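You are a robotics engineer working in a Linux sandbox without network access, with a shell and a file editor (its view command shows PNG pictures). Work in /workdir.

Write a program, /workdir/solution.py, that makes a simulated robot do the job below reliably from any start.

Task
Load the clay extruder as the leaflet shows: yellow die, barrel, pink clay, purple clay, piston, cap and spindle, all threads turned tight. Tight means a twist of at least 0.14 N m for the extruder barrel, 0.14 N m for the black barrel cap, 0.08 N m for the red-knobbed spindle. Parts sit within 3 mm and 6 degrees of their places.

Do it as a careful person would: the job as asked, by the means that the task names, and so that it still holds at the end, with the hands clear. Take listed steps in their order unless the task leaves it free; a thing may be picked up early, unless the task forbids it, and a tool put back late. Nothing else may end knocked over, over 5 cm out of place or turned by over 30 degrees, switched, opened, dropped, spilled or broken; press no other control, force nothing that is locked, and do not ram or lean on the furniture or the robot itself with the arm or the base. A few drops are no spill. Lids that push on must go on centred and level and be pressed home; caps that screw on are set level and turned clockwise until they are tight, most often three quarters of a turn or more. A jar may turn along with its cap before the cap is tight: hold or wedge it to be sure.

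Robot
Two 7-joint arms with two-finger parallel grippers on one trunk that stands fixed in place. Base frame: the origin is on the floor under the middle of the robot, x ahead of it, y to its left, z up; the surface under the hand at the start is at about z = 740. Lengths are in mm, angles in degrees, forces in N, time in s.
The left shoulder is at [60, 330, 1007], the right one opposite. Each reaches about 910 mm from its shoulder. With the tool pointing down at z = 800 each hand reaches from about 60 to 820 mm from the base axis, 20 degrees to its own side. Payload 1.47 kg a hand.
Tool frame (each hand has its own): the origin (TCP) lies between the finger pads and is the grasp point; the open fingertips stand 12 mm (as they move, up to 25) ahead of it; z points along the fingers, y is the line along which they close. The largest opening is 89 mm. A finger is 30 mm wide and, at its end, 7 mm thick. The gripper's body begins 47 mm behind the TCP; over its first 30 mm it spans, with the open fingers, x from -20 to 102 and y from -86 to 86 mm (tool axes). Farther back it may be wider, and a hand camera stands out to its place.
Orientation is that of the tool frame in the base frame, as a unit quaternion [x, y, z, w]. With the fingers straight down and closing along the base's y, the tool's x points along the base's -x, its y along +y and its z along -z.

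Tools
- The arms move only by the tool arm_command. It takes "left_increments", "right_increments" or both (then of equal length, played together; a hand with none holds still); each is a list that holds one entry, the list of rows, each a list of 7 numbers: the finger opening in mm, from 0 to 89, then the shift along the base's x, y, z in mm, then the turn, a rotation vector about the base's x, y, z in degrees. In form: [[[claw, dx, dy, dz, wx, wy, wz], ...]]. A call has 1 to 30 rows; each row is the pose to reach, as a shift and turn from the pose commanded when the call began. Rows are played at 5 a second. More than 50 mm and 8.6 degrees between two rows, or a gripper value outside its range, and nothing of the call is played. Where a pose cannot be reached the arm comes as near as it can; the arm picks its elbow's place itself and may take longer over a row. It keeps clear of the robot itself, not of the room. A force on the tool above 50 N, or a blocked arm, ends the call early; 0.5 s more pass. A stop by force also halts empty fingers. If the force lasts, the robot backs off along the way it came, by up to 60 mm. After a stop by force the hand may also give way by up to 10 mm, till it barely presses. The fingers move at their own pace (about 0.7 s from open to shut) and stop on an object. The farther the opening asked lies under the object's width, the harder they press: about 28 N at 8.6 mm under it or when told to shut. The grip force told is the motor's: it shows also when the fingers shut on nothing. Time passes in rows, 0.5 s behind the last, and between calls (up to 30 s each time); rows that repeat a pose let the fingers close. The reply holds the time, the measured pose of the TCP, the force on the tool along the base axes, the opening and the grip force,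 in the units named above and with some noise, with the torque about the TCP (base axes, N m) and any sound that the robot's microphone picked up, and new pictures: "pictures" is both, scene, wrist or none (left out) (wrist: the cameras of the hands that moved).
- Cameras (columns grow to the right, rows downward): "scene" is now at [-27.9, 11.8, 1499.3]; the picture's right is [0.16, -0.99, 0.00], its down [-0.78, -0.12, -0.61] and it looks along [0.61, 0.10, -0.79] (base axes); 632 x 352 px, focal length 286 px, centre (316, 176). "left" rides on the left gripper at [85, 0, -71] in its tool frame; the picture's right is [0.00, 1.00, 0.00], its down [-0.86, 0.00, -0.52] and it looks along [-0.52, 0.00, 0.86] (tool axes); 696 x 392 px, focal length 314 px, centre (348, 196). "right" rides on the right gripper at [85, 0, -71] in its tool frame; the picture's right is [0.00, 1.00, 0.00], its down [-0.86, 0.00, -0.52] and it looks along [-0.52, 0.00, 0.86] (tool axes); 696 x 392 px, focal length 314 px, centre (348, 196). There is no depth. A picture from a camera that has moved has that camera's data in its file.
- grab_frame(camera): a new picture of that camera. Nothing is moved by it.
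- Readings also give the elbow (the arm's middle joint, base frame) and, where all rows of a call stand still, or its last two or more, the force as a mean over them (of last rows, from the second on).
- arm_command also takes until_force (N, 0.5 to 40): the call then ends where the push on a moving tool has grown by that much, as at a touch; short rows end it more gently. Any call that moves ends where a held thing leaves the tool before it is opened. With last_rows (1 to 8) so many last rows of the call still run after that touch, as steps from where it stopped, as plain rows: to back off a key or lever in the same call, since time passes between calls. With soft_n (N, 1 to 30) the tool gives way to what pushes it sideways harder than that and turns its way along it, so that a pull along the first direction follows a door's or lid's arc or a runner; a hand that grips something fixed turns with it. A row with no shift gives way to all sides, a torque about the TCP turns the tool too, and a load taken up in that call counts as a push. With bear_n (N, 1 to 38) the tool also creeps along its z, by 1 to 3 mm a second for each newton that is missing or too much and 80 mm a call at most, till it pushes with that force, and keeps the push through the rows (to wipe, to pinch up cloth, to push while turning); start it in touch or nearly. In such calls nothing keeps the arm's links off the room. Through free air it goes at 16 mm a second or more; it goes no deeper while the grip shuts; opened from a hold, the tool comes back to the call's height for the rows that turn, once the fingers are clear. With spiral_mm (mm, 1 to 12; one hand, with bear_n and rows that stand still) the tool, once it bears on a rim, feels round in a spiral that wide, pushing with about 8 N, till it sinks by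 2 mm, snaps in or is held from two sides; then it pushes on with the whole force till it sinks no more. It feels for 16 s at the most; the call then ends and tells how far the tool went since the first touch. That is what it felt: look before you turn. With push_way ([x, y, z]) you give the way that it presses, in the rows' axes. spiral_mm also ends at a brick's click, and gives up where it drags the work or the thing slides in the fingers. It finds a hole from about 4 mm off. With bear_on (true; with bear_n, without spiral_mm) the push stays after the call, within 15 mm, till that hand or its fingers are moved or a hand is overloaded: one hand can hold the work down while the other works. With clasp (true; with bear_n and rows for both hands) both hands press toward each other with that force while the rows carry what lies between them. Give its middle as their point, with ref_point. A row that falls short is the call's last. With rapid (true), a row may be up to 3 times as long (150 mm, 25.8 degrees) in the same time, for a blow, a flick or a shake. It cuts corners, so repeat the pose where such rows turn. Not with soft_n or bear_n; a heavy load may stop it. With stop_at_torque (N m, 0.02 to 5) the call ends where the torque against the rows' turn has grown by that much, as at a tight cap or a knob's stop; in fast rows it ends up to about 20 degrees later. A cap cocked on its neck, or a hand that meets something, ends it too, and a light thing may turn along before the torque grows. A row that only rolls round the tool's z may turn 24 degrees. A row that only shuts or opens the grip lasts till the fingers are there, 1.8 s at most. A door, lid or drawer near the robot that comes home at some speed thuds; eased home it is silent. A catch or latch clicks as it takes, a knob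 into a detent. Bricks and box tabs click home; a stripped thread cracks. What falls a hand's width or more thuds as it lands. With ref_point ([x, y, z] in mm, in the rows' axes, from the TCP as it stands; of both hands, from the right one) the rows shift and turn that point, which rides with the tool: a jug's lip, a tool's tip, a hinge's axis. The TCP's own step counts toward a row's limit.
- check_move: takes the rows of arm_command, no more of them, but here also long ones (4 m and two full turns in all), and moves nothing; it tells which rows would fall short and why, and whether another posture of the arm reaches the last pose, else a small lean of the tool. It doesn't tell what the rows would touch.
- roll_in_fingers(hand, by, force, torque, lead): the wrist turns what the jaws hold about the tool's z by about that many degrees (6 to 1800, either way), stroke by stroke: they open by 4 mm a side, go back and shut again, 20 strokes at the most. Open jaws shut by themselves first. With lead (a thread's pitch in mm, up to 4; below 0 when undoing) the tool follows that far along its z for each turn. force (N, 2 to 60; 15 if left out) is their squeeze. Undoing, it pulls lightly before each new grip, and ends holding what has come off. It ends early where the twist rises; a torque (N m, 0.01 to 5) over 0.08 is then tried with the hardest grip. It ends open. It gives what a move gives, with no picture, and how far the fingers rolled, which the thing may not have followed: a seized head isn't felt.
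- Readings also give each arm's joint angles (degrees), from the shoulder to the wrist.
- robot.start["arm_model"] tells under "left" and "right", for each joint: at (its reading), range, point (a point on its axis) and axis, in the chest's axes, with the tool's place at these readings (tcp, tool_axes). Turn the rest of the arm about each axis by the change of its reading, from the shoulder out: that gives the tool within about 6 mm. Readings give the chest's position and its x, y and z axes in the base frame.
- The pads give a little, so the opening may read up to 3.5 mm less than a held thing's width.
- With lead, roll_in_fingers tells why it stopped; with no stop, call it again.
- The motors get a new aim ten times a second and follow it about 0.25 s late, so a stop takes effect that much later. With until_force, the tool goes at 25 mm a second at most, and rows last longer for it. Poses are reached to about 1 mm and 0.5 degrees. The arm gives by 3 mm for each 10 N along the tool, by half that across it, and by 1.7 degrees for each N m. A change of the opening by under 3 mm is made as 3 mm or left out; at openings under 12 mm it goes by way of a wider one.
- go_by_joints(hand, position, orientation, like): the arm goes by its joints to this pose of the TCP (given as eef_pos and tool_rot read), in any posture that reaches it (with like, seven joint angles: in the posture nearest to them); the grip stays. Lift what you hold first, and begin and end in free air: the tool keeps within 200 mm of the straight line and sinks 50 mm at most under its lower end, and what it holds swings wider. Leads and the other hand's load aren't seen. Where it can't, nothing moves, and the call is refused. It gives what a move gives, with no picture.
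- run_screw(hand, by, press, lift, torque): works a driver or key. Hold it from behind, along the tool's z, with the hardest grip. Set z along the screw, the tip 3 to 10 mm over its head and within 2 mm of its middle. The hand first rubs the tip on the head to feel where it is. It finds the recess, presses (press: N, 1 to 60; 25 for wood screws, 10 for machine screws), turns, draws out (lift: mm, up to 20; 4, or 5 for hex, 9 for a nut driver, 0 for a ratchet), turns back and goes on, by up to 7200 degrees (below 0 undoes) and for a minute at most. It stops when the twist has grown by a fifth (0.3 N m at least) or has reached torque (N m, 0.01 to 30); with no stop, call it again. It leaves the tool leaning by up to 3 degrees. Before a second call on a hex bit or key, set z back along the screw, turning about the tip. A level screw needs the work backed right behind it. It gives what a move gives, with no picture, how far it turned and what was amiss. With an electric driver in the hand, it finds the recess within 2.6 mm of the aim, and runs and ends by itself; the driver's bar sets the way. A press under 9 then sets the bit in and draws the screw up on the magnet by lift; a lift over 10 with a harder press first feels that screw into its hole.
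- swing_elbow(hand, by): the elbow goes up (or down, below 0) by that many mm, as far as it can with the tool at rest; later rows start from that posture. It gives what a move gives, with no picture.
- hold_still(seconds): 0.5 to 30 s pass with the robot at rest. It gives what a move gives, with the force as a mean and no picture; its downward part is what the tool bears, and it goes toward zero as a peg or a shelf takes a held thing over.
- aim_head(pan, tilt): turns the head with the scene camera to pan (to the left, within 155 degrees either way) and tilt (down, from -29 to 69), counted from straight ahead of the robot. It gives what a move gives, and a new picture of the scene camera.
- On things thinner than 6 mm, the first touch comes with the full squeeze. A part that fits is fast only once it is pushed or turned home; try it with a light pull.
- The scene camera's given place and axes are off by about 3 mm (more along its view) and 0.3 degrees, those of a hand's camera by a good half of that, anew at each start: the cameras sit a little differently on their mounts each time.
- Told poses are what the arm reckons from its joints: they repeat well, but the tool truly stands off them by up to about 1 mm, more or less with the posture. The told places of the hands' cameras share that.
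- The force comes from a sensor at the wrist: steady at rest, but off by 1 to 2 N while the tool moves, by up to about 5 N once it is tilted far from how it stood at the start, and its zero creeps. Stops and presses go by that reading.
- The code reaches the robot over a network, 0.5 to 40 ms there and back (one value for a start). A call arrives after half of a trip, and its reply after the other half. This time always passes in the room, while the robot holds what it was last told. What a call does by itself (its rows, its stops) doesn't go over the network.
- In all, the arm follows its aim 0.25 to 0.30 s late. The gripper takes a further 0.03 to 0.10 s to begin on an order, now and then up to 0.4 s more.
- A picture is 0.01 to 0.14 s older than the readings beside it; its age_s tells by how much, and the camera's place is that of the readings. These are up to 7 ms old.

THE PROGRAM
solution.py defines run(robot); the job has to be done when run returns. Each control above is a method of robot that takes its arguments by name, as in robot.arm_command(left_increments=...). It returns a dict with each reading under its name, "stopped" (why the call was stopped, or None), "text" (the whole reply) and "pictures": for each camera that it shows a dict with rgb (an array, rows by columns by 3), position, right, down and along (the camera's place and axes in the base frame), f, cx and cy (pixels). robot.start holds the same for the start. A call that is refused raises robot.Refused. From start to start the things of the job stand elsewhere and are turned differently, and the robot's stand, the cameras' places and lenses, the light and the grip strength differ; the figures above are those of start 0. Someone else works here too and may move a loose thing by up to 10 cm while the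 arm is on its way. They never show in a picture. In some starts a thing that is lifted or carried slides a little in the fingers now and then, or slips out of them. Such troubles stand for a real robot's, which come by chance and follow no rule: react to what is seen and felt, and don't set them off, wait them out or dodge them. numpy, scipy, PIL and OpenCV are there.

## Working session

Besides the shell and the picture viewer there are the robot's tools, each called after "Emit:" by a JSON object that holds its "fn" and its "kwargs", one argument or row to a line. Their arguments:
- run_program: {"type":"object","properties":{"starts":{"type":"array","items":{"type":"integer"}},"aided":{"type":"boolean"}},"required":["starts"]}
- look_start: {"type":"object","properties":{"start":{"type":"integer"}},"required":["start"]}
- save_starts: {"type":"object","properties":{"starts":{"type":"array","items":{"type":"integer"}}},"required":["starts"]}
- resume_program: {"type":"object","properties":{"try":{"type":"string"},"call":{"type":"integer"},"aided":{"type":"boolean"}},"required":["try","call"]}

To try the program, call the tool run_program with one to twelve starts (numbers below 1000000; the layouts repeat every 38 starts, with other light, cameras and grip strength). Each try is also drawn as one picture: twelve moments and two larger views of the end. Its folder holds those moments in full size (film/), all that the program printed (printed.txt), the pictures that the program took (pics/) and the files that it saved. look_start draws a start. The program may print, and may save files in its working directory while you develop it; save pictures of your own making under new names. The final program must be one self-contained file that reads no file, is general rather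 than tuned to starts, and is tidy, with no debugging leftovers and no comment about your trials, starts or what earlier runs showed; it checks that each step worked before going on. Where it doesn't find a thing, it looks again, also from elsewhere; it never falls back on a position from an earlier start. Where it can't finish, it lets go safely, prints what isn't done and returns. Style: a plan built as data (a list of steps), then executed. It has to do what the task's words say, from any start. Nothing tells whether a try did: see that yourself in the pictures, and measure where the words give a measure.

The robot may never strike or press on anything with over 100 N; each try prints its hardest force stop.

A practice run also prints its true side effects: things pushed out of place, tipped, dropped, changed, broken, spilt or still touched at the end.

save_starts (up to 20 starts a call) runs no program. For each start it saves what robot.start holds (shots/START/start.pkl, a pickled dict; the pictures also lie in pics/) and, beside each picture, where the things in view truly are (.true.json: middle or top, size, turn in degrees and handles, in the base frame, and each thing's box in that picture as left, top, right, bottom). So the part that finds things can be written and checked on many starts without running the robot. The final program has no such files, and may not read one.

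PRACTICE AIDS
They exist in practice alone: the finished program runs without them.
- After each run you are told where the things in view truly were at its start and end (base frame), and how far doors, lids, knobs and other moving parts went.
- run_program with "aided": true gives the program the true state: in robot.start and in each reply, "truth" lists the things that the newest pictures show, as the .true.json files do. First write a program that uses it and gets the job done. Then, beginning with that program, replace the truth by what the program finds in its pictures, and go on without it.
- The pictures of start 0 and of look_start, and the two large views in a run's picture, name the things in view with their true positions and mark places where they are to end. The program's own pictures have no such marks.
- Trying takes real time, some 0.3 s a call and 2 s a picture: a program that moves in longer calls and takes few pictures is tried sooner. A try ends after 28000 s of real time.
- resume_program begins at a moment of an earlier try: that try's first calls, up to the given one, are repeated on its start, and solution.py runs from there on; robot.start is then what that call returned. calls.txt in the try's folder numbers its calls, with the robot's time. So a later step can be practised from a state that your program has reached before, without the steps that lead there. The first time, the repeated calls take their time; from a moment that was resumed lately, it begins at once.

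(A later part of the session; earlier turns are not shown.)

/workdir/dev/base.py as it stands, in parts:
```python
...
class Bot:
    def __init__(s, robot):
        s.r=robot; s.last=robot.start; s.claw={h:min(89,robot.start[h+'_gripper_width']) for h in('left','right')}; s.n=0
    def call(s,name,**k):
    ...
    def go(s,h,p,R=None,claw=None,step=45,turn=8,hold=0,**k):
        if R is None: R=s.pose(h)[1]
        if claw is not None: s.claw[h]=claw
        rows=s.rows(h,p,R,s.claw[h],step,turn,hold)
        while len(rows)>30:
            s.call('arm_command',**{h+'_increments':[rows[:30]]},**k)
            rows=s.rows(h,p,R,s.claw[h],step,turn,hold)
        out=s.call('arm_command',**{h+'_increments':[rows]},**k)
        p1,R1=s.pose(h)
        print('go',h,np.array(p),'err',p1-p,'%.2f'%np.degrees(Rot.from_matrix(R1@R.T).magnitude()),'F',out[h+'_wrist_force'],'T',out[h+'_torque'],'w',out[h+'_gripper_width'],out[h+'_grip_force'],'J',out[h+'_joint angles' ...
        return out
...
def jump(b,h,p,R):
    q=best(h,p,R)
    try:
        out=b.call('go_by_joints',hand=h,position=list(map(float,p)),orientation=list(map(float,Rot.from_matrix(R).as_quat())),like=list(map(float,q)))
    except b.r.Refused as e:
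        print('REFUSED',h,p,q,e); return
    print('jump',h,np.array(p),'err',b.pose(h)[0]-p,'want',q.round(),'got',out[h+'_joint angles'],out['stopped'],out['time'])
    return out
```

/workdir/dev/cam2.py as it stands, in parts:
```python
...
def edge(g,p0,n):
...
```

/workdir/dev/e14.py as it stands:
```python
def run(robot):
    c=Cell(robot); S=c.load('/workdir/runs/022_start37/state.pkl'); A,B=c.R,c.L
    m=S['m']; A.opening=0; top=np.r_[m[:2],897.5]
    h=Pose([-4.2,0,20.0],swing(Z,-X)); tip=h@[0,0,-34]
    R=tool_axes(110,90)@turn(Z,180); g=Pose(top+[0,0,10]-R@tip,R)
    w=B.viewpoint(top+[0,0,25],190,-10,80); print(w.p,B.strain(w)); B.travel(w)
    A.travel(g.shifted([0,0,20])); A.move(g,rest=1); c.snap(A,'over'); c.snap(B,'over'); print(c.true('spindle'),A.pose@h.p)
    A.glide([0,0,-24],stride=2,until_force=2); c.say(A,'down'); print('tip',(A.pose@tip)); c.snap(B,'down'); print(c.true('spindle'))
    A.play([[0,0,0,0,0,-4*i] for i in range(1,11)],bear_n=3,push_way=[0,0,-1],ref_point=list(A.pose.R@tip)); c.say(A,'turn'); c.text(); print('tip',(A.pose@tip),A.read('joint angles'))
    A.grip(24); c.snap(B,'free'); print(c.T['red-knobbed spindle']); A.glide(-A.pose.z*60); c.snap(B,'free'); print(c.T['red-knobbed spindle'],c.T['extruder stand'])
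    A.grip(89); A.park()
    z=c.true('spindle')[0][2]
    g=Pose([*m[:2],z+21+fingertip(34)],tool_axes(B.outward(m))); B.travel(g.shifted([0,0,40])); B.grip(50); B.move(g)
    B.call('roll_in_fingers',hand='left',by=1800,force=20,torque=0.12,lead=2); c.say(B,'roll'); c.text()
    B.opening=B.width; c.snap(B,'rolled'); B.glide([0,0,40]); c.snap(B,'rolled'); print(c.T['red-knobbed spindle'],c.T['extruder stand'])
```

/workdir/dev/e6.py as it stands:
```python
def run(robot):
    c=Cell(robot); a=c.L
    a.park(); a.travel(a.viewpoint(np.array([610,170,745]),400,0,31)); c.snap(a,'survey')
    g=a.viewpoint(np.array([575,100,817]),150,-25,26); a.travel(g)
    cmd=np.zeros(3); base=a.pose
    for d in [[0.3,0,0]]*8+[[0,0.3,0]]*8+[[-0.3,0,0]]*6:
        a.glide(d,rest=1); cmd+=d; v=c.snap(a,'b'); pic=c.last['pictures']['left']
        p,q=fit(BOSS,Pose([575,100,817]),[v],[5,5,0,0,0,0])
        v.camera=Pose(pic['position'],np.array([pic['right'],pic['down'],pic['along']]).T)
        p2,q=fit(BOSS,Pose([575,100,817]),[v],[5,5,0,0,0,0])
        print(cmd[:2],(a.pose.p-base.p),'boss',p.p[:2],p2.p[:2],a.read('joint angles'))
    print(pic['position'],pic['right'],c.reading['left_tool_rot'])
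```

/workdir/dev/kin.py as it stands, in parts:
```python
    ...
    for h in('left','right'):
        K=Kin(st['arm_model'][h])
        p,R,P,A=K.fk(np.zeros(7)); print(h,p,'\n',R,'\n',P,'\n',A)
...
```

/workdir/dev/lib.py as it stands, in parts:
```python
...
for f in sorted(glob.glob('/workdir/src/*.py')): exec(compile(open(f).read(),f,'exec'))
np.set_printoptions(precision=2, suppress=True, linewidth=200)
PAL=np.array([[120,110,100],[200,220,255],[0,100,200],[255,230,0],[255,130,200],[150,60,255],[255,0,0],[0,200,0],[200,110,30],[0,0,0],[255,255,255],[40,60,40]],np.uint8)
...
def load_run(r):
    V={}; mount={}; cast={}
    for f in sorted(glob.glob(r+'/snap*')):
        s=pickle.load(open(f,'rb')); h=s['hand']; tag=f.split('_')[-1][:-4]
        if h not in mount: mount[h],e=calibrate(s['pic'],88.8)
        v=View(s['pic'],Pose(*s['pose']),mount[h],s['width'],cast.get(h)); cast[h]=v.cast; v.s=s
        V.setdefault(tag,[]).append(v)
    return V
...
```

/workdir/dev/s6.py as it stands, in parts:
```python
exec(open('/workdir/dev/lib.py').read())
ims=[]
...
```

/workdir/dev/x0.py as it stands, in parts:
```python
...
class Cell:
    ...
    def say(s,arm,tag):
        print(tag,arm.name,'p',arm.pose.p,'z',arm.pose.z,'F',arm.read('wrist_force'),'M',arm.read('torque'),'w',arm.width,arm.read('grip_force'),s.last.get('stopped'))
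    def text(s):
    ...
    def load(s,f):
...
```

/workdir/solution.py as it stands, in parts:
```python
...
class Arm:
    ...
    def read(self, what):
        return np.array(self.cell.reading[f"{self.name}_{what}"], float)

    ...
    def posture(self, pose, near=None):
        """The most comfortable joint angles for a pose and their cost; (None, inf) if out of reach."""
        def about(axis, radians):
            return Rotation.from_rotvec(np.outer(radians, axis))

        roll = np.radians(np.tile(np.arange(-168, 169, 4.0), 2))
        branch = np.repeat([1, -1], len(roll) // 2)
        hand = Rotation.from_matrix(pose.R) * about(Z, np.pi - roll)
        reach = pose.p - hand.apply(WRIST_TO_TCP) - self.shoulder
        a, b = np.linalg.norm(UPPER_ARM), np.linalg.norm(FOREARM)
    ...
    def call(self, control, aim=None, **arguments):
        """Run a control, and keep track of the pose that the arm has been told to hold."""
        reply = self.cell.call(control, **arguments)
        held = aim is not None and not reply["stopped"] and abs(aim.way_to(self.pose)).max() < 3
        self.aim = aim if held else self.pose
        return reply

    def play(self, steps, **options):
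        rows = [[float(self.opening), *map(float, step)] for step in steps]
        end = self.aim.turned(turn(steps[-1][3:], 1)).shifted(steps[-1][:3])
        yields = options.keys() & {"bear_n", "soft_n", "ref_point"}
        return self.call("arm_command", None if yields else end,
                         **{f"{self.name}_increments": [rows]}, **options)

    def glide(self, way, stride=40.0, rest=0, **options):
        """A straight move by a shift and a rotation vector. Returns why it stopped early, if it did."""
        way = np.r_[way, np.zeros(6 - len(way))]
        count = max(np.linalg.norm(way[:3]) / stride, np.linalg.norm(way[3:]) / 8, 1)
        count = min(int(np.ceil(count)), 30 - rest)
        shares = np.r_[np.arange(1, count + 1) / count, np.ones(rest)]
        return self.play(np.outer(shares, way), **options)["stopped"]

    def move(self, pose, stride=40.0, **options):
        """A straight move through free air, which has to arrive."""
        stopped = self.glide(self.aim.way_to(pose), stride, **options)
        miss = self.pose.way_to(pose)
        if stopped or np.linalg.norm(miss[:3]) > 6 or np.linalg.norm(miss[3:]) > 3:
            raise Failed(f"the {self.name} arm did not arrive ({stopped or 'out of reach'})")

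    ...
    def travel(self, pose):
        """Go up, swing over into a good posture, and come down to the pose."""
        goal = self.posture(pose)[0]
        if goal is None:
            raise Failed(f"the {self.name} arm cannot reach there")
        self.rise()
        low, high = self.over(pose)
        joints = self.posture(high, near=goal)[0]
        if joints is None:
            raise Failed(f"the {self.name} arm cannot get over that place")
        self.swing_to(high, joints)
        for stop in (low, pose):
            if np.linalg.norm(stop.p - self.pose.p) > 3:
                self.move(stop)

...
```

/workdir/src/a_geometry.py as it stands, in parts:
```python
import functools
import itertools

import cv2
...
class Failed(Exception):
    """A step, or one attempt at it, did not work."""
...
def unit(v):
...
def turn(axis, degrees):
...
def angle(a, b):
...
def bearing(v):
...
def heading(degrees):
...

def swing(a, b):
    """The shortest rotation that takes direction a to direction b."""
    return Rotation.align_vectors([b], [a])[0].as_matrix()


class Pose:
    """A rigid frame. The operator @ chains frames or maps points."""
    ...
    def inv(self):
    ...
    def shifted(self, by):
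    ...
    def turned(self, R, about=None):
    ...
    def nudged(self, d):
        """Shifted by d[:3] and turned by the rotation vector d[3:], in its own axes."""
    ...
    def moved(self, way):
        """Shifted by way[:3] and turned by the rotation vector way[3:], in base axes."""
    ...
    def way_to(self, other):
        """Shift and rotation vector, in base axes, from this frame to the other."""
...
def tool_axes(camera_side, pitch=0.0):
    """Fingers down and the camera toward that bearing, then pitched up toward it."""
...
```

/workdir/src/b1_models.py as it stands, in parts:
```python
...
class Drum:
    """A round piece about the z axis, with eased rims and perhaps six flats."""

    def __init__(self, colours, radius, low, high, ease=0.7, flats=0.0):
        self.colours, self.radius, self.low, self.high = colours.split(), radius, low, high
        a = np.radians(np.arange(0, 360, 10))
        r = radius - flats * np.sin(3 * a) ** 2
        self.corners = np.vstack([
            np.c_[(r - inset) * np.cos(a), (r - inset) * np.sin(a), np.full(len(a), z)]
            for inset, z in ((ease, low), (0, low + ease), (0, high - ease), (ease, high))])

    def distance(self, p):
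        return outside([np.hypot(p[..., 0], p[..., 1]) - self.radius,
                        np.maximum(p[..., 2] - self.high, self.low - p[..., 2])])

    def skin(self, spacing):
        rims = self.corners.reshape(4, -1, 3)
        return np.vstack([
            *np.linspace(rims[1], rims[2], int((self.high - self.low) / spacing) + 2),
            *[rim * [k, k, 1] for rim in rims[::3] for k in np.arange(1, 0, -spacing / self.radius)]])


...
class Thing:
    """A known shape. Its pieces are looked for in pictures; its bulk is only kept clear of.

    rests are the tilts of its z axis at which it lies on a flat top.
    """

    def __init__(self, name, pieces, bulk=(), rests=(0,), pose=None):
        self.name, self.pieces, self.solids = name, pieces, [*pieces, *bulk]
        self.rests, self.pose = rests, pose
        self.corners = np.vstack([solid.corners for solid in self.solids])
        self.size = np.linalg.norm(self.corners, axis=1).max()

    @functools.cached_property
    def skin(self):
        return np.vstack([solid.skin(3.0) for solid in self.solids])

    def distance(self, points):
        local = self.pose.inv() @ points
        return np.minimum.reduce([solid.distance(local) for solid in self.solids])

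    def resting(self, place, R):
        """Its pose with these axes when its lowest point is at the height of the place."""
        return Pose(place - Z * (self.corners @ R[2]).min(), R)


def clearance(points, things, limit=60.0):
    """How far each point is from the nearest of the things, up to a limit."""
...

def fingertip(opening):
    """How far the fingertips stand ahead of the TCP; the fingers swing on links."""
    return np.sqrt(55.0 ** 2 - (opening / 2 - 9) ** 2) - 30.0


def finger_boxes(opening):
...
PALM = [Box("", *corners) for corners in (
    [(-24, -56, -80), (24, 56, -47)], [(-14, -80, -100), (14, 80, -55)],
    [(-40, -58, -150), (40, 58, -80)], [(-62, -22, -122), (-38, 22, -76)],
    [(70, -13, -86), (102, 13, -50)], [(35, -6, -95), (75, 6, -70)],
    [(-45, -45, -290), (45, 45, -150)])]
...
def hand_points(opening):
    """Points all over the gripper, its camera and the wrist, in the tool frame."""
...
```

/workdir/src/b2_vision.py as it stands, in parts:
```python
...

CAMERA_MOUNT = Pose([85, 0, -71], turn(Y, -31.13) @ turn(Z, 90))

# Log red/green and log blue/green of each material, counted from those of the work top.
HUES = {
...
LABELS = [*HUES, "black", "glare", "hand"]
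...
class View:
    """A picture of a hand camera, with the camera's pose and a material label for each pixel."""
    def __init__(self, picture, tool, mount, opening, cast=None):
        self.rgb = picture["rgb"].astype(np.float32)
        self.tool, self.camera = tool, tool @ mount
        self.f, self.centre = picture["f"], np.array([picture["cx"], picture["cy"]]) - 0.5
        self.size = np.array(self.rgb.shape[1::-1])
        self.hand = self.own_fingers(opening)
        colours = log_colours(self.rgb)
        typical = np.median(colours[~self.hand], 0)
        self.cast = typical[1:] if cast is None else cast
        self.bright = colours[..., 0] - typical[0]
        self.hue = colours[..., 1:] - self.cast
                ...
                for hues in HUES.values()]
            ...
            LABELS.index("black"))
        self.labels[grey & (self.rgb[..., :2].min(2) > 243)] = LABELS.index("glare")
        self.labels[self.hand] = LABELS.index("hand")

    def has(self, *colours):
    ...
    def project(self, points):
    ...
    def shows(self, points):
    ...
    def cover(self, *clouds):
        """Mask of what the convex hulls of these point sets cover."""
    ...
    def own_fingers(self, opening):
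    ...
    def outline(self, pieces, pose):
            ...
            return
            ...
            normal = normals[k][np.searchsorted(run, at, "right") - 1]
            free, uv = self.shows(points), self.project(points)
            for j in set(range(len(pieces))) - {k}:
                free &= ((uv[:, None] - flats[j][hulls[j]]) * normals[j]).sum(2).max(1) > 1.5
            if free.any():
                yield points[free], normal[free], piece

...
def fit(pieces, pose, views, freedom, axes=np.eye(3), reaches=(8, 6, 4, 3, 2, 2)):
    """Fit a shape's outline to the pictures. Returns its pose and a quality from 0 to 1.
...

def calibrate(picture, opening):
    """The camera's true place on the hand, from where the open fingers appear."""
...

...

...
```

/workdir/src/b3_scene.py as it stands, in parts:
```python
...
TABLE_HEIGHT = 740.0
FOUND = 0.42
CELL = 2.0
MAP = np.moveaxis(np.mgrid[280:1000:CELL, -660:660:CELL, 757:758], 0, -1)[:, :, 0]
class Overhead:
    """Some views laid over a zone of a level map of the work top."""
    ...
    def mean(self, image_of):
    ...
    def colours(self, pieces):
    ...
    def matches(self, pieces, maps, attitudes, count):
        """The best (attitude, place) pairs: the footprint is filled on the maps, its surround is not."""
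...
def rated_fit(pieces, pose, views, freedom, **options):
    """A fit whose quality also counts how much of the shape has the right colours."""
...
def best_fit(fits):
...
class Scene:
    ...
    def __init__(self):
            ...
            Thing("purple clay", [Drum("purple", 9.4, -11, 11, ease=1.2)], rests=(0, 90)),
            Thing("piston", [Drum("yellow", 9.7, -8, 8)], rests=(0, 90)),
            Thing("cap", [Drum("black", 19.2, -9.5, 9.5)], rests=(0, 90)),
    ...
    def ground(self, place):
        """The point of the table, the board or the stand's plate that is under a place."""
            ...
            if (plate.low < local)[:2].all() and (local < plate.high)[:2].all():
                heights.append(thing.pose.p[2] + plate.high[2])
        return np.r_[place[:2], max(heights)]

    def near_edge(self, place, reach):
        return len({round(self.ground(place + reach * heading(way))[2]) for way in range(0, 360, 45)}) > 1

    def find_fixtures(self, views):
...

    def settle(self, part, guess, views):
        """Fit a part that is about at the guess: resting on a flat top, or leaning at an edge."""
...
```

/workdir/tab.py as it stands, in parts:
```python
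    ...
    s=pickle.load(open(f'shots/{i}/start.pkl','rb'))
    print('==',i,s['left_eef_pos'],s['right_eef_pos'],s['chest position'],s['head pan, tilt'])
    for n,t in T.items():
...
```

View /workdir/v/s2.png

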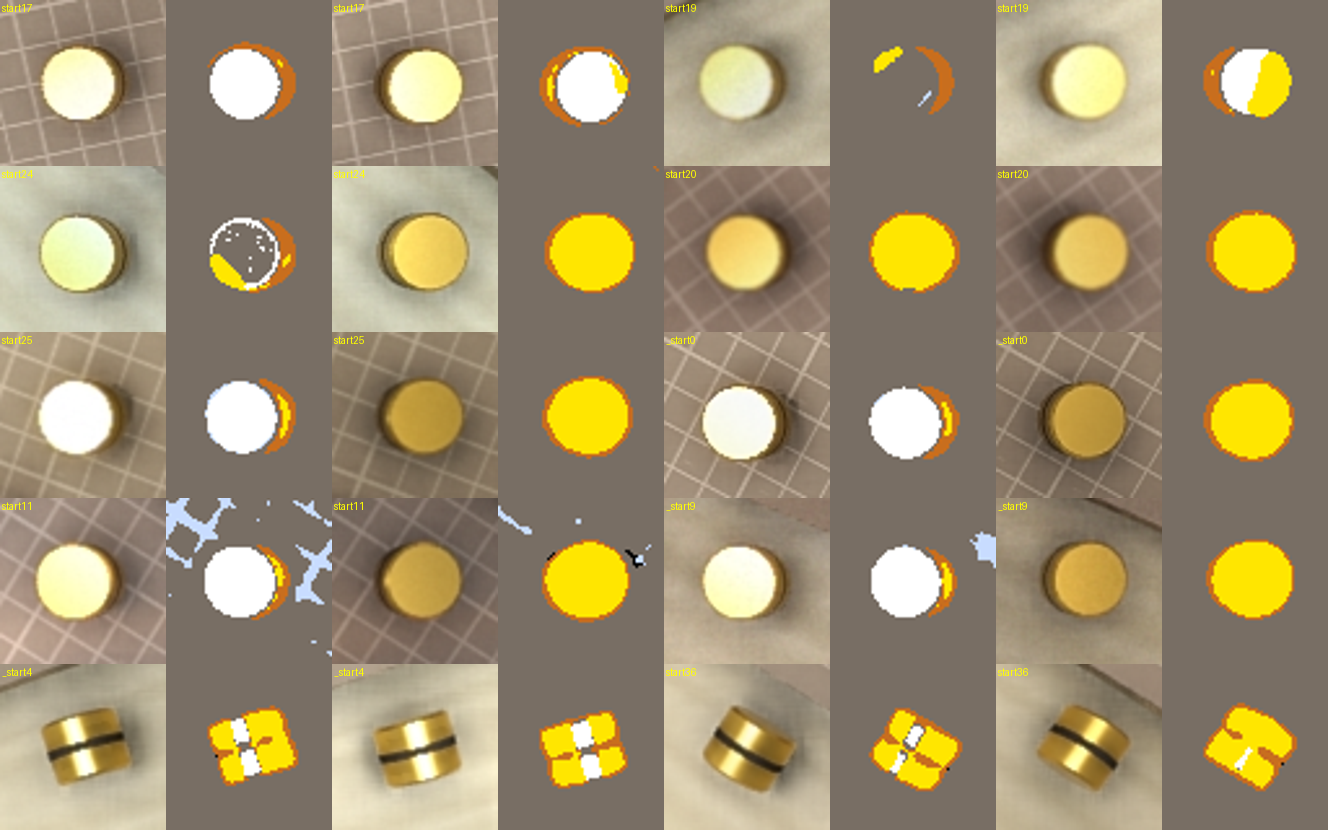

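```bash
cd /workdir
python - <<'E'
s=open('/workdir/src/b1_models.py').read()
s=s.replace('''    """A round piece about the z axis, with eased rims and perhaps six flats."""

    def __init__(self, colours, radius, low, high, ease=0.7, flats=0.0):
        self.colours, self.radius, self.low, self.high = colours.split(), radius, low, high
''','''    """A round piece about the z axis, with eased rims and perhaps six flats."""

    def __init__(self, colours, radius, low, high, ease=0.7, flats=0.0):
        self.colours, self.radius, self.low, self.high = colours.split(), radius, low, high
''')
s=s.replace('''    def skin(self, spacing):
        rims =''','''    def raised(self, by):
        other = copy.copy(self)
        other.low, other.high, other.corners = self.low + by, self.high + by, self.corners + by * Z
        return other

    def skin(self, spacing):
        rims =''')
s=s.replace('''    rests are the tilts of its z axis at which it lies on a flat top.
    """

    def __init__(self, name, pieces, bulk=(), rests=(0,), pose=None):
        self.name, self.pieces, self.solids = name, pieces, [*pieces, *bulk]
        self.rests, self.pose = rests, pose
''','''    rests are the tilts of its z axis at which it lies on a flat top.
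    """

    def __init__(self, name, pieces, bulk=(), rests=(0,), pose=None):
        self.name, self.pieces, self.bulk, self.solids = name, pieces, bulk, [*pieces, *bulk]
        self.rests, self.pose = rests, pose
''')
s=s.replace('''def fingertip(opening):''','''def hidden(points, eye, things):
    """Which points have one of the things between them and the eye."""
    sight = points[:, None] + unit(eye - points)[:, None] * np.geomspace(2, 180, 24)[:, None]
    return (clearance(sight, things, 2.0) < 1.0).any(1)


def fingertip(opening):''')
open('/workdir/src/b1_models.py','w').write(s)
s=open('/workdir/src/a_geometry.py').read()
s=s.replace('import functools\nimport itertools\n','import copy\nimport functools\nimport itertools\nfrom typing import NamedTuple\n')
s=s.replace('''def swing(a, b):''','''def upright_frame(axis, across=None):
    """Axes with that z; their y is level, or else as near as can be to the direction across."""
    y = np.cross(Z, heading(bearing(axis))) if across is None else across
    x = unit(np.cross(y, axis))
    return np.c_[x, np.cross(unit(axis), x), unit(axis)]


def swing(a, b):''')
open('/workdir/src/a_geometry.py','w').write(s)

s=open('/workdir/src/b2_vision.py').read()
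s=s.replace('''CAMERA_MOUNT = Pose([85, 0, -71], turn(Y, -31.13) @ turn(Z, 90))

''','')
s=s.replace('''self.rgb[..., :2].min(2) > 243''','''self.rgb[..., :2].min(2) > 236''')
s=s.replace('''        self.hand = self.own_fingers(opening)
''','''        self.hand = self.own_fingers(opening)
        self.screens = []
''')
s=s.replace('''            free, uv = self.shows(points), self.project(points)
''','''            free, uv = self.shows(points), self.project(points)
            if self.screens:
                free &= ~hidden(points, self.camera.p, self.screens)
''')
s=s.replace('''def calibrate(picture, opening):''','''def calibrate(picture, mount, opening):''').replace('CAMERA_MOUNT','mount')
open('/workdir/src/b2_vision.py','w').write(s)

s=open('/workdir/src/b3_scene.py').read()
s=s.replace('Thing("piston", [Drum("yellow", 9.7','Thing("piston", [Drum("yellow wood", 9.7')
a=s.index('    def settle(')
s=s[:a]+'''    def things(self, *but):
        everything = [self.table, self.board, self.leaflet, self.stand, *self.parts.values()]
        return [thing for thing in everything if thing.pose and thing not in but]

    def mount(self, part, height):
        """Count a part as a piece of the extruder from now on."""
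        stand, pieces = self.stand, [piece.raised(height) for piece in part.pieces]
        self.stand = Thing(stand.name, stand.pieces + pieces, stand.bulk, pose=stand.pose)
        del self.parts[part.name]

    def find_extruder(self, views):
        """Measure where the extruder stands now: first its plate, then what is on top."""
        plate, *top = self.stand.pieces
        last = Pose([*self.stand.pose.p[:2], BOSS_HEIGHT], self.stand.pose.R)
        above = Overhead(views)
        turns = [turn(Z, yaw) @ last.R for yaw in range(-30, 31, 10)]
        guesses = [Pose([*place[:2], BOSS_HEIGHT], R)
                   for R, place in above.matches([plate], above.colours([plate]), turns, 2)]
        pose, _ = best_fit(rated_fit([plate], guess, views, [10, 10, 0.3, 0, 0, 5]) for guess in [last, *guesses])
        pose, quality = fit(top, pose, views, [2, 2, 1, 0, 0, 0], reaches=(5, 4, 3, 2, 2))
        self.stand.quality = quality
        if quality < 0.25:
            raise Failed("the extruder is not where it was")
        self.stand.pose = pose

    def settle(self, part, guess, views):
        """Fit a part that is about at the guess: resting on a flat top, or leaning at an edge."""
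        level = abs(guess.z[2]) > 0.99
        axes = turn(Z, bearing(guess.z))
        starts = [part.resting(np.r_[guess.p[:2], z], guess.R) for z in self.heights(guess.p, 7)]
        if part.size > 30 and not level:
            starts += [guess.shifted(7 * way * axes[:, 0]).nudged([0, 0, 0, 0, 0, 20 * way]) for way in (1, -1)]
        fits = [rated_fit(part.pieces, start, views, [8, 8, 0.3, 20 * (not level), 0, 20], axes=axes)
                for start in starts]
        pose, quality = best_fit(fits)
        fits = [(pose, quality + 0.04) for pose, quality in fits]
        if quality > 0.12 and len(self.heights(pose.p, part.size + 3)) > 1:
            ways = [25 * heading(way) for way in range(0, 360, 90)] if level else np.outer([-9, 0, 9], axes[:, 1])
            fits += [rated_fit(part.pieces, pose.turned(turn(way, 1)), views, [6, 6, 6, 20, 20, 20]) for way in ways]
        return best_fit((pose, quality - self.doubt(part, pose)) for pose, quality in fits)

    def doubt(self, part, pose):
        """A mark-down for a pose that floats, sinks into something, or leans on nothing."""
        skin = pose @ part.skin
        gaps = sorted(thing.distance(skin).min() for thing in (self.table, self.board, self.stand))
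        leans = 6 < angle(pose.z * np.sign(pose.z[2]), Z) < 60
        return 0.07 * sum(max(0, abs(gap) - 1.5) for gap in gaps[:1 + leans])

    def candidates(self, part, above):
        """Fits of a part where it was, and wherever its colours show."""
        maps, guesses = above.colours(part.pieces), []
        for tilt in part.rests:
            ways = range(0, 360 if part.size > 30 else 180, 15) if tilt % 180 else [0]
            attitudes = [turn(Z, way) @ turn(Y, tilt) for way in ways]
            guesses += [part.resting(self.ground(place), R)
                        for R, place in above.matches(part.pieces, maps, attitudes, 4)]
        fits = [self.settle(part, guess, above.views) for guess in guesses]
        if part.pose:
            pose, quality = rated_fit(part.pieces, part.pose, above.views, [4, 4, 4, 6, 6, 6])
            fits.append((pose, quality - self.doubt(part, pose)))
        return fits

    def update(self, views, wanted, margin=150.0):
        """Look for the wanted parts, and for those that the views should show, on and round the board.

        Of these, a part that is not found counts as lost.
        """
        for view in views:
            paper = view.cover(self.leaflet.pose @ self.leaflet.pieces[0].corners) & view.has("steel")
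            view.labels[paper] = LABELS.index("glare")
            view.hand |= view.cover(*[self.stand.pose @ solid.corners for solid in self.stand.solids[1:]])
            view.labels[view.hand] = LABELS.index("hand")
        parts = [part for part in self.parts.values() if part in wanted
                 or part.pose and sum(view.shows(part.pose @ part.corners).all() for view in views) > 1]
        zone = (self.board.distance(MAP) < margin) & (self.leaflet.distance(MAP) > 0)
        others = [part for part in self.parts.values() if part.pose and part not in parts]
        above = Overhead(views, zone & (clearance(MAP, others, 5.0) > 2))
        spots, offers = [], {}
        for row, part in enumerate(parts):
            for pose, quality in self.candidates(part, above):
                middle = pose @ part.pieces[0].corners.mean(0)
                near = [k for k, spot in enumerate(spots) if np.linalg.norm(spot - middle) < 14]
                key = (row, near[0] if near else len(spots))
                spots += [] if near else [middle]
                stayed = part.pose is not None and np.linalg.norm(part.pose.p - pose.p) < 15
                merit = quality + 0.15 * stayed
                if merit > offers.get(key, (FOUND,))[0]:
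                    offers[key] = (merit, pose)
        merits = np.zeros((len(parts), len(spots) + len(parts)))
        for key, (merit, _) in offers.items():
            merits[key] = merit
        for key in zip(*linear_sum_assignment(merits, maximize=True)):
            parts[key[0]].quality, parts[key[0]].pose = offers.get(key, (0, None))
'''
s=s.replace('''    def near_edge(self, place, reach):
        return len({round(self.ground(place + reach * heading(way))[2]) for way in range(0, 360, 45)}) > 1
''','''    def heights(self, place, reach):
        """The heights of the ground round a place."""
        return {round(self.ground(place + reach * heading(way))[2]) for way in range(0, 360, 45)}
''')
s=s.replace("heights.append(thing.pose.p[2] + plate.high[2])","heights.append(thing.pose.p[2] + plate.high[2])")
s=s.replace('FOUND = 0.42\n','BOSS_HEIGHT = TABLE_HEIGHT + 77\nFOUND = 0.45\n')
open('/workdir/src/b3_scene.py','w').write(s)
E
cat > src/c_arm.py <<'E'

# ---------------------------------------------------------------------- arms

UPPER_ARM = np.array([52.5, 0, 293.0])
FOREARM = np.array([-77.5, 0, 342.5])
WRIST_TO_TCP = np.array([-76.0, 0, 246.8])
LINK_RADIUS = 58.0
STRAIGHT_ELBOW = 23.0
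OPEN = 89.0


class Linkage:
    """The kinematics of one arm."""

    def __init__(self, start, name):
        model = start["arm_model"][name]
        self.shoulder = np.add(model["point"][0], start["chest position"])
        self.limits = np.array(model["range"], float)
        self.limits[3, 0] = STRAIGHT_ELBOW
        self.signs = np.where(np.arange(7) % 2, 1, np.sign(model["axis"][0][2]))
        self.side = np.sign(self.shoulder[1])

    def outward(self, point):
        return bearing(np.asarray(point) - self.shoulder)

    def posture(self, pose, near=None):
        """The most comfortable joint angles for a pose and their cost; (None, inf) if out of reach."""
        def about(axis, radians):
            return Rotation.from_rotvec(np.outer(radians, axis))

        roll = np.radians(np.tile(np.arange(-168, 169, 4.0), 2))
        branch = np.repeat([1, -1], len(roll) // 2)
        hand = Rotation.from_matrix(pose.R) * about(Z, np.pi - roll)
        reach = pose.p - hand.apply(WRIST_TO_TCP) - self.shoulder
        a, b = np.linalg.norm(UPPER_ARM), np.linalg.norm(FOREARM)
        bend = ((reach ** 2).sum(1) - a * a - b * b) / (2 * a * b)
        elbow = np.radians(angle(UPPER_ARM, FOREARM)) + np.arccos(np.clip(bend, -1, 1))
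        in_forearm = about(Y, -elbow).apply(UPPER_ARM) + FOREARM
        in_hand = hand.inv().apply(reach)
        cosine = in_forearm[:, 2] / np.hypot(in_hand[:, 0], in_hand[:, 2])
        nod = branch * np.arccos(np.clip(cosine, -1, 1)) - np.arctan2(in_hand[:, 0], in_hand[:, 2])
        across = about(Y, nod).apply(in_hand)
        twist = np.arctan2(0, in_forearm[:, 0]) - np.arctan2(across[:, 1], across[:, 0])
        upper = hand * about(Y, -nod) * about(Z, -twist) * about(Y, -elbow)
        first, rest = upper.as_euler("ZYZ"), np.c_[elbow, twist, nod, roll]
        flipped = first * [1, -1, 1] + [np.pi, 0, np.pi]
        joints = np.degrees(np.r_[np.c_[first, rest], np.c_[flipped, rest]]) * self.signs
        joints = (joints + 180) % 360 - 180
        margin = np.minimum(joints - self.limits[:, 0], self.limits[:, 1] - joints).min(1)
        elbow_drop = np.tile(a - upper.apply(UPPER_ARM)[:, 2], 2)
        cost = (elbow_drop / 5 + 2 * np.maximum(0, 35 - margin) + 0.1 * abs(joints[:, [2, 4]]).sum(1)
                + np.maximum(0, 20 - abs(joints[:, 5])))
        if near is not None:
            cost = cost + abs(joints - near).sum(1)
        possible = (abs(bend) < 1) & (abs(cosine) < 1) & (reach[:, 2] + self.shoulder[2] > TABLE_HEIGHT + 90)
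        cost[~np.tile(possible, 2) | (margin < 10) | (elbow_drop > a)] = np.inf
        best = cost.argmin()
        return (joints[best] if np.isfinite(cost[best]) else None), cost[best]

    def strain(self, *poses):
        return max(self.posture(pose)[1] for pose in poses)

    def chain(self, joints):
        """The elbow, the wrist and the tool's pose at these joint angles."""
        q = joints * self.signs
        upper = turn(Z, q[0]) @ turn(Y, q[1]) @ turn(Z, q[2])
        forearm = upper @ turn(Y, q[3])
        hand = forearm @ turn(Z, q[4]) @ turn(Y, q[5])
        elbow = self.shoulder + upper @ UPPER_ARM
        wrist = elbow + forearm @ FOREARM
        return elbow, wrist, Pose(wrist + hand @ WRIST_TO_TCP, hand @ turn(Z, q[6] - 180))

    def stages(self, first, last):
        """Poses and joint angles on the way between two postures, with the tool on a straight line."""
        here, there, change = self.chain(first)[2], self.chain(last)[2], last - first
        count = int(np.ceil(max(abs(change[:6]).max() / 40, abs(change[6]) / 120, 0.1)))
        for share in np.arange(1, count) / count:
            like = first + share * change
            pose = self.chain(like)[2]
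            straight = Pose(here.p + share * (there.p - here.p), pose.R)
            joints = self.posture(straight, near=like)[0]
            yield (straight, joints) if joints is not None and abs(joints - like).max() < 40 else (pose, like)
        yield there, last

    def raised(self, pose, height):
        """The pose at that height, drawn in toward the shoulder as far as the reach demands."""
        inward = unit((self.shoulder - pose.p) * [1, 1, 0])
        bearable = min(self.strain(pose) + 25, 200)
        for draw in range(0, 240, 30):
            high = Pose([*pose.p[:2], max(height, pose.p[2])], pose.R).shifted(draw * inward)
            if self.strain(high) < bearable:
                return high
        return pose


class Arm(Linkage):
    """One arm with its gripper and camera. While it holds a part, hold is that part's pose in the tool."""

    def __init__(self, cell, name):
        super().__init__(cell.robot.start, name)
        self.cell, self.name = cell, name
        self.opening, self.aim = OPEN, self.pose
        self.part = self.hold = self.cast = None
        told = cell.robot.start["pictures"][name]
        axes = np.c_[told["right"], told["down"], told["along"]]
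        self.mount = self.pose.inv() @ Pose(told["position"], Rotation.from_matrix(axes).as_matrix())
        self.home = Pose(self.shoulder * [1, 1, 0] + [320, 90 * self.side, 1030], tool_axes(0))

    def read(self, what):
        return np.array(self.cell.reading[f"{self.name}_{what}"], float)

    @property
    def pose(self):
        return Pose(self.read("eef_pos"), Rotation.from_quat(self.read("tool_rot")).as_matrix())

    @property
    def width(self):
        return float(self.read("gripper_width"))

    @property
    def other(self):
        return next(arm for arm in self.cell.arms if arm is not self)

    def gripping(self):
        return self.read("grip_force") > 5 and self.width > 2.5

    def body(self):
        """The hand and the two long links, as things to keep clear of."""
        elbow, wrist, _ = self.chain(self.read("joint angles"))
        links = [Thing("link", [Drum("", LINK_RADIUS, -40, np.linalg.norm(b - a) + 50)],
                       pose=Pose(a, upright_frame(b - a))) for a, b in ((self.shoulder, elbow), (elbow, wrist))]
        return [Thing("hand", finger_boxes(self.width) + PALM, pose=self.pose), *links]

    def room(self, tool, things, joints=None):
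        """The least gap between the things and the hand, what it holds and, given joints, the forearm."""
        points = hand_points(round(self.width))
        if self.part:
            points = np.r_[points, self.hold @ self.part.corners[::3]]
        gap = clearance(tool @ points, things).min()
        return gap if joints is None else min(gap, self.forearm_room(joints, things))

    def forearm_room(self, joints, things):
        elbow, wrist, _ = self.chain(joints)
        return clearance(np.linspace(elbow, wrist, 9), things, 120.0).min() - LINK_RADIUS

    def surroundings(self):
        return self.cell.scene.things(self.part) + self.other.body()

    def call(self, control, aim=None, **arguments):
        """Run a control, and keep track of the pose that the arm has been told to hold."""
        reply = self.cell.call(control, **arguments)
        held = aim is not None and not reply["stopped"] and abs(aim.way_to(self.pose)).max() < 3
        self.aim = aim if held else self.pose
        if self.part and not self.gripping():
            part, self.part = self.part, None
            raise Failed(f"the {part.name} slipped out of the fingers")
        return reply

    def play(self, steps, **options):
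        rows = [[float(self.opening), *map(float, step)] for step in steps]
        yields = options.keys() & {"bear_n", "soft_n", "ref_point"}
        return self.call("arm_command", None if yields else self.aim.moved(steps[-1]),
                         **{f"{self.name}_increments": [rows]}, **options)

    def glide(self, way, stride=40.0, rest=0, **options):
        """A straight move by a shift and a rotation vector. Returns why it stopped early, if it did."""
        way = np.r_[way, np.zeros(6 - len(way))]
        count = max(np.linalg.norm(way[:3]) / stride, np.linalg.norm(way[3:]) / 8, 1)
        count = min(int(np.ceil(count)), 30 - rest)
        shares = np.r_[np.arange(1, count + 1) / count, np.ones(rest)]
        return self.play(np.outer(shares, way), **options)["stopped"]

    def move(self, pose, stride=40.0, **options):
        """A straight move through free air, which has to arrive."""
        stopped = self.glide(self.aim.way_to(pose), stride, **options)
        miss = self.pose.way_to(pose)
        if stopped or np.linalg.norm(miss[:3]) > 6 or np.linalg.norm(miss[3:]) > 3:
            raise Failed(f"the {self.name} arm did not arrive ({stopped or 'out of reach'})")

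    def grip(self, opening):
        self.opening = float(np.clip(opening, 0, OPEN))
        self.glide([0, 0, 0], rest=4)

    def route(self, goal, joints):
        """The lowest way up, over and down to the goal that keeps well clear of everything."""
        things, routes = self.surroundings(), []
        for height in max(self.pose.p[2], goal.p[2]) + np.array([0, 30, 70, 120, 190]):
            up, down = self.raised(self.pose, height), self.raised(goal, height)
            first, last = self.posture(up, self.read("joint angles"))[0], self.posture(down, joints)[0]
            if last is None:
                continue
            first = self.read("joint angles") if first is None else first
            postures = [first, *[stage for _, stage in self.stages(first, last)]]
            across = min(self.room(self.chain(q)[2], things, q)
                         for a, b in itertools.pairwise(postures) for q in np.linspace(a, b, 9))
            ends = min(self.room(Pose(p, end.R), things) for end, top in ((self.pose, up), (goal, down))
                       for p in np.linspace(end.p, top.p, 7)[1:])
            routes.append((min(across - 18, ends - 2, 0), -height, up, down, last))
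            if routes[-1][0] == 0:
                break
        spare, _, *route = max(routes, key=lambda route: route[:2], default=(-99, 0))
        if spare < -10:
            raise Failed(f"the {self.name} arm has no clear way there")
        return route

    def travel(self, goal):
        """Go to the goal in its best posture; the other arm makes way unless it holds something."""
        if goal is not self.home and not self.other.part:
            self.other.park()
        joints = self.posture(goal)[0]
        if joints is None:
            raise Failed(f"the {self.name} arm cannot reach there")
        up, down, last = self.route(goal, joints)
        if np.linalg.norm(up.p - self.pose.p) > 3:
            self.move(up)
        for pose, like in self.stages(self.read("joint angles"), last):
            self.call("go_by_joints", pose, hand=self.name, position=pose.p.tolist(),
                      orientation=Rotation.from_matrix(pose.R).as_quat().tolist(), like=like.tolist())
        if abs(self.pose.way_to(goal)).max() > 2:
            self.move(goal)

    def park(self):
        if np.linalg.norm(self.pose.p - self.home.p) > 20:
            self.travel(self.home)

    def look(self):
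        """A view from where the hand is. The first one, over the table, also calibrates the camera."""
        picture = self.play([np.zeros(6)], pictures="wrist")["pictures"][self.name]
        if self.cast is None:
            self.mount, self.residual = calibrate(picture, self.mount, self.width)
        view = View(picture, self.pose, self.mount, self.width, self.cast)
        self.cast = view.cast
        return view

    def viewpoint(self, target, distance, camera_side, pitch, aside=0.0):
        """The tool pose that has the target in the clear upper part of the picture."""
        camera = Pose(R=tool_axes(camera_side, pitch)) @ self.mount
        return Pose(target - camera @ (unit([aside, -0.14, 1]) * distance), tool_axes(camera_side, pitch))

    def view_pair(self, points, pitches, screens):
        """Two views of the points, from the handiest pair of places where no screen hides them."""
        if self.opening < OPEN:
            self.grip(OPEN)
        if not self.other.part:
            self.other.park()
        middle, things, options = points.mean(0), self.surroundings(), []
        for side, pitch, distance in itertools.product(range(-120, 121, 20), pitches, (205, 250, 310)):
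            pair = [self.viewpoint(middle, distance, self.outward(middle) + side, pitch, aside)
                    for aside in (-0.42, 0.42)]
            cost = self.strain(*pair) + distance / 2 + abs(pitch - pitches[0]) / 2 + abs(side) / 10
            if np.isfinite(cost):
                blind = np.mean([hidden(points, pose @ self.mount.p, screens) for pose in pair])
                options.append((cost + 300 * blind + self.cell.whim(), pair))
        for _, pair in sorted(options, key=lambda option: option[0]):
            pair.sort(key=self.strain)
            if all(self.room(Pose(p, pair[0].R), things, self.posture(pose)[0]) > 22
                   for p, pose in zip(np.linspace(pair[0].p, pair[1].p, 6), np.repeat(pair, 3))):
                self.travel(pair[0])
                first = self.look()
                self.move(pair[1])
                return [first, self.look()]
        raise Failed(f"the {self.name} hand has no place to look from")
E
cat > src/d_plan.py <<'E'

# ------------------------------------------------------------ choosing grasps

STAND_OFF = 45.0
START_TURN = 40.0
LEAST_GAP = 1.5


class Goal(NamedTuple):
    """Where a part may be put, turned any way about the vertical."""
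    pose: Pose
    cost: float = 0.0
    lean: float = 100.0     # how far the tool may lean from straight down
    swing: float = 0.0      # how far the tool must be able to turn clockwise there


class Grasp(NamedTuple):
    cost: float
    arm: Arm
    tool: Pose
    width: float
    opening: float
    direct: bool


def holds(part):
    """Ways for a part to lie in the fingers, as (cost, width, pitch, its pose in the tool)."""
    for piece in part.pieces[:2]:
        width = max(2 * piece.radius, 7.5)
        tip, length = fingertip(width), piece.high - piece.low
        line = np.linspace(piece.low + 0.5, piece.high - 0.5, 80)
        for pitch in range(-165, 181, 15):
            R = tool_axes(0, pitch).T
            for depth, at in itertools.product((5.0, 7.5, 11.0) if pitch % 180 else (8.0,),
                                               np.arange(piece.low - 12, piece.high + 12, 1 + length / 14)):
                hold = Pose(Z * (tip - depth) - R[:, 2] * at, R)
                x, _, z = (hold @ np.outer(line, Z)).T
                on_pad = line[(abs(x) < 14) & (z < tip - 1) & (z > tip - 28)]
                if len(on_pad) and np.ptp(on_pad) > 3.4:
                    local = hold.inv() @ hand_points(round(width) + 2)
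                    if min(solid.distance(local).min() for solid in part.solids) > 0.4:
                        cost = (6 * max(0, 12 - np.ptp(on_pad)) + 0.6 * max(0, abs(on_pad.mean()) - 10)
                                + 2 * (8 - min(depth, 8)))
                        yield cost, width, pitch, hold


def crowding(tool, openings, things, offsets):
    """A cost for how near the hand comes to the things, at the tool's pose and shifted by the offsets."""
    points = tool @ np.vstack([hand_points(round(opening)) for opening in openings])
    gap = clearance(points, things, 10.0).min()
    if gap > LEAST_GAP:
        gap = min(gap, clearance(points + np.array(offsets)[:, None], things, 10.0).min())
    return np.inf if gap < LEAST_GAP else 60 / gap - 6


def attitudes(arm, hold, goal):
    """The part's poses at a goal that the arm can reach with that hold, as (cost, axes), best first."""
    found = []
    for yaw in range(0, 360, 15):
        R = turn(Z, yaw) @ goal.pose.R
        tool = Pose(goal.pose.p, R) @ hold.inv()
        lean = angle(tool.z, -Z)
        if lean <= goal.lean:
            ends = [tool.turned(turn(Z, -by), goal.pose.p) for by in {0, goal.swing}]
            found.append((arm.strain(*ends, tool.shifted(30 * Z)) + 0.3 * lean + goal.cost, R))
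    return sorted((item for item in found if np.isfinite(item[0])), key=lambda item: item[0])


def placing(arm, hold, width, goal, things, choices=None):
    """The best tool pose to put a held part at the goal and draw back from it, and its cost."""
    best = np.inf, None
    for cost, R in (attitudes(arm, hold, goal) if choices is None else choices)[:6]:
        if cost >= best[0]:
            break
        tool = Pose(goal.pose.p, R) @ hold.inv()
        end = tool.turned(turn(Z, -goal.swing), goal.pose.p)
        cost += crowding(end, (width, width + 7), things, np.outer([-15, -30, -45], end.z))
        if goal.swing and np.isfinite(cost):
            cost += crowding(tool, (width,), things, [10 * Z]) / 2
        joints = arm.posture(tool)[0] if cost < best[0] else None
        if joints is not None and arm.forearm_room(joints, things) > 15:
            best = cost, tool
    return best


def resting_goals(scene, part):
    """Places to lay a part down: the clearest spots on the board's near half."""
    spots = scene.board.pose @ np.mgrid[-110:1:20, -220:221:20, 0:1].reshape(3, -1).T
    free = clearance(spots + 12 * Z, scene.things(part, scene.table, scene.board), 150.0)
    free = np.minimum(free, scene.board.bulk[0].distance(scene.board.pose.inv() @ spots))
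    merit = np.minimum(free, part.size + 45) - 0.08 * np.linalg.norm(spots - [500, 0, 0] * (1 - Z), axis=1)
    merit -= 0.1 * abs(spots[:, 1])
    goals = []
    for side in (1, -1):
        k = np.argmax(merit - 500 * (side * (spots[:, 1] - scene.stand.pose.p[1]) < 0))
        for rank, tilt in enumerate(part.rests[:2]):
            for sign, drop in itertools.product({1, -1} if tilt else {1}, (0, 3, 6)):
                pose = part.resting(spots[k] + drop * Z, turn(Y, sign * tilt))
                goals.append(Goal(pose, merit.max() - merit[k] + 150 * rank + 12 * drop))
    return goals


def choose_grasp(cell, part, goals, direct):
    """The cheapest grasp by either arm from which the part can be put at one of the goals."""
    things = cell.scene.things(part)
    frame = Pose(part.pose.p, upright_frame(part.pose.z))
    ways, options = {}, []
    for cost, width, pitch, hold in cell.holds(part):
        if pitch not in ways:
            ways[pitch] = approaches(cell, frame, hold, goals)
        for way_cost, arm, R, choices in ways[pitch]:
            options.append((cost + way_cost, arm, Pose(frame.p, R) @ hold.inv(), width, hold, choices))
    best, placings = None, {}
    for cost, arm, tool, width, hold, choices in sorted(options, key=lambda option: option[0]):
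        if best and cost >= best.cost:
            break
        if (tool.p + fingertip(width) * tool.z)[2] - 15 * abs(tool.x[2]) < TABLE_HEIGHT + LEAST_GAP:
            continue
        if (arm, hold) not in placings:
            placings[arm, hold] = (min(placing(arm, hold, width, goal, things, found)[0] for goal, found in choices)
                                   - min(found[0][0] for _, found in choices))
        cost += placings[arm, hold]
        offsets = [*np.outer([-12, -28, -STAND_OFF], tool.z), 15 * Z, 35 * Z]
        for play, extra in ((8, 0), (3.5, 12)):
            if cost + extra >= (best.cost if best else np.inf):
                break
            total = cost + extra + crowding(tool, (width, width + 2 * play), things, offsets)
            if total < (best.cost if best else np.inf) and np.isfinite(
                    arm.strain(tool, tool.shifted(-STAND_OFF * tool.z), tool.shifted(35 * Z))):
                best = Grasp(total, arm, tool, width, width + 2 * play, direct)
    return best


def approaches(cell, frame, hold, goals):
    """For one pitch of the tool to the part: who can come at it from which side, and at what cost."""
    found = []
    for arm in cell.arms:
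        sides = []
        for roll in range(0, 360, 15):
            R = frame.R @ turn(Z, roll)
            tool = Pose(frame.p, R @ hold.R.T).nudged([0, 0, -15, 0, 0, 0])
            lean, skew = angle(tool.z, -Z), abs(90 - angle(tool.y, Z))
            if lean < 62 and skew < 35:
                sides.append((arm.strain(tool) + 0.3 * lean + skew + cell.whim(), R))
        sides = [side for side in sides if np.isfinite(side[0])]
        choices = [(goal, attitudes(arm, hold, goal)) for goal in goals if sides]
        choices = [(goal, poses) for goal, poses in choices if poses]
        if choices:
            found += [(cost + min(poses[0][0] for _, poses in choices), arm, R, choices) for cost, R in sides]
    return found
E
python - <<'E'
s=open('/workdir/dev/lib.py').read()
s=s.replace("mount[h],e=calibrate(s['pic'],88.8)","mount[h]=Pose(*s['mount']) if s.get('cast') is not None else calibrate(s['pic'],CAMERA_MOUNT,88.8)[0]")
s=s.replace("np.set_printoptions","CAMERA_MOUNT = Pose([85, 0, -71], turn(Y, -31.13) @ turn(Z, 90))\nnp.set_printoptions",1)
open('/workdir/dev/lib.py','w').write(s)
E
python - <<'E'
import pickle
s=pickle.load(open('/workdir/shots/3/start.pkl','rb')); print(s.keys()); print({k:v for k,v in s['pictures']['left'].items() if k!='rgb'}); print(s['arm_model']['left']['range'])
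E
```

```text
dict_keys(['stopped', 'text', 'time', 'left_eef_pos', 'left_tool_rot', 'left_wrist_force', 'left_torque', 'left_gripper_width', 'left_grip_force', 'left_joint angles', 'left_elbow', 'right_eef_pos', 'right_tool_rot', 'right_wrist_force', 'right_torque', 'right_gripper_width', 'right_grip_force', 'right_joint angles', 'right_elbow', 'chest position', 'chest axes', 'head pan, tilt', 'pictures', 'arm_model'])
{'position': array([ 386.9,  250.7, 1070.3]), 'right': array([-1.3e-03,  1.0e+00,  9.0e-04]), 'down': array([8.551e-01, 7.000e-04, 5.184e-01]), 'along': array([ 0.5184,  0.0014, -0.8551]), 'f': 314.2, 'cx': 348.0, 'cy': 196.0, 'age_s': 0.047}
[[-175.0, 175.0], [-116.0, 118.0], [-175.0, 175.0], [-3.0, 181.0], [-175.0, 175.0], [-95.0, 178.0], [-175.0, 175.0]]
```

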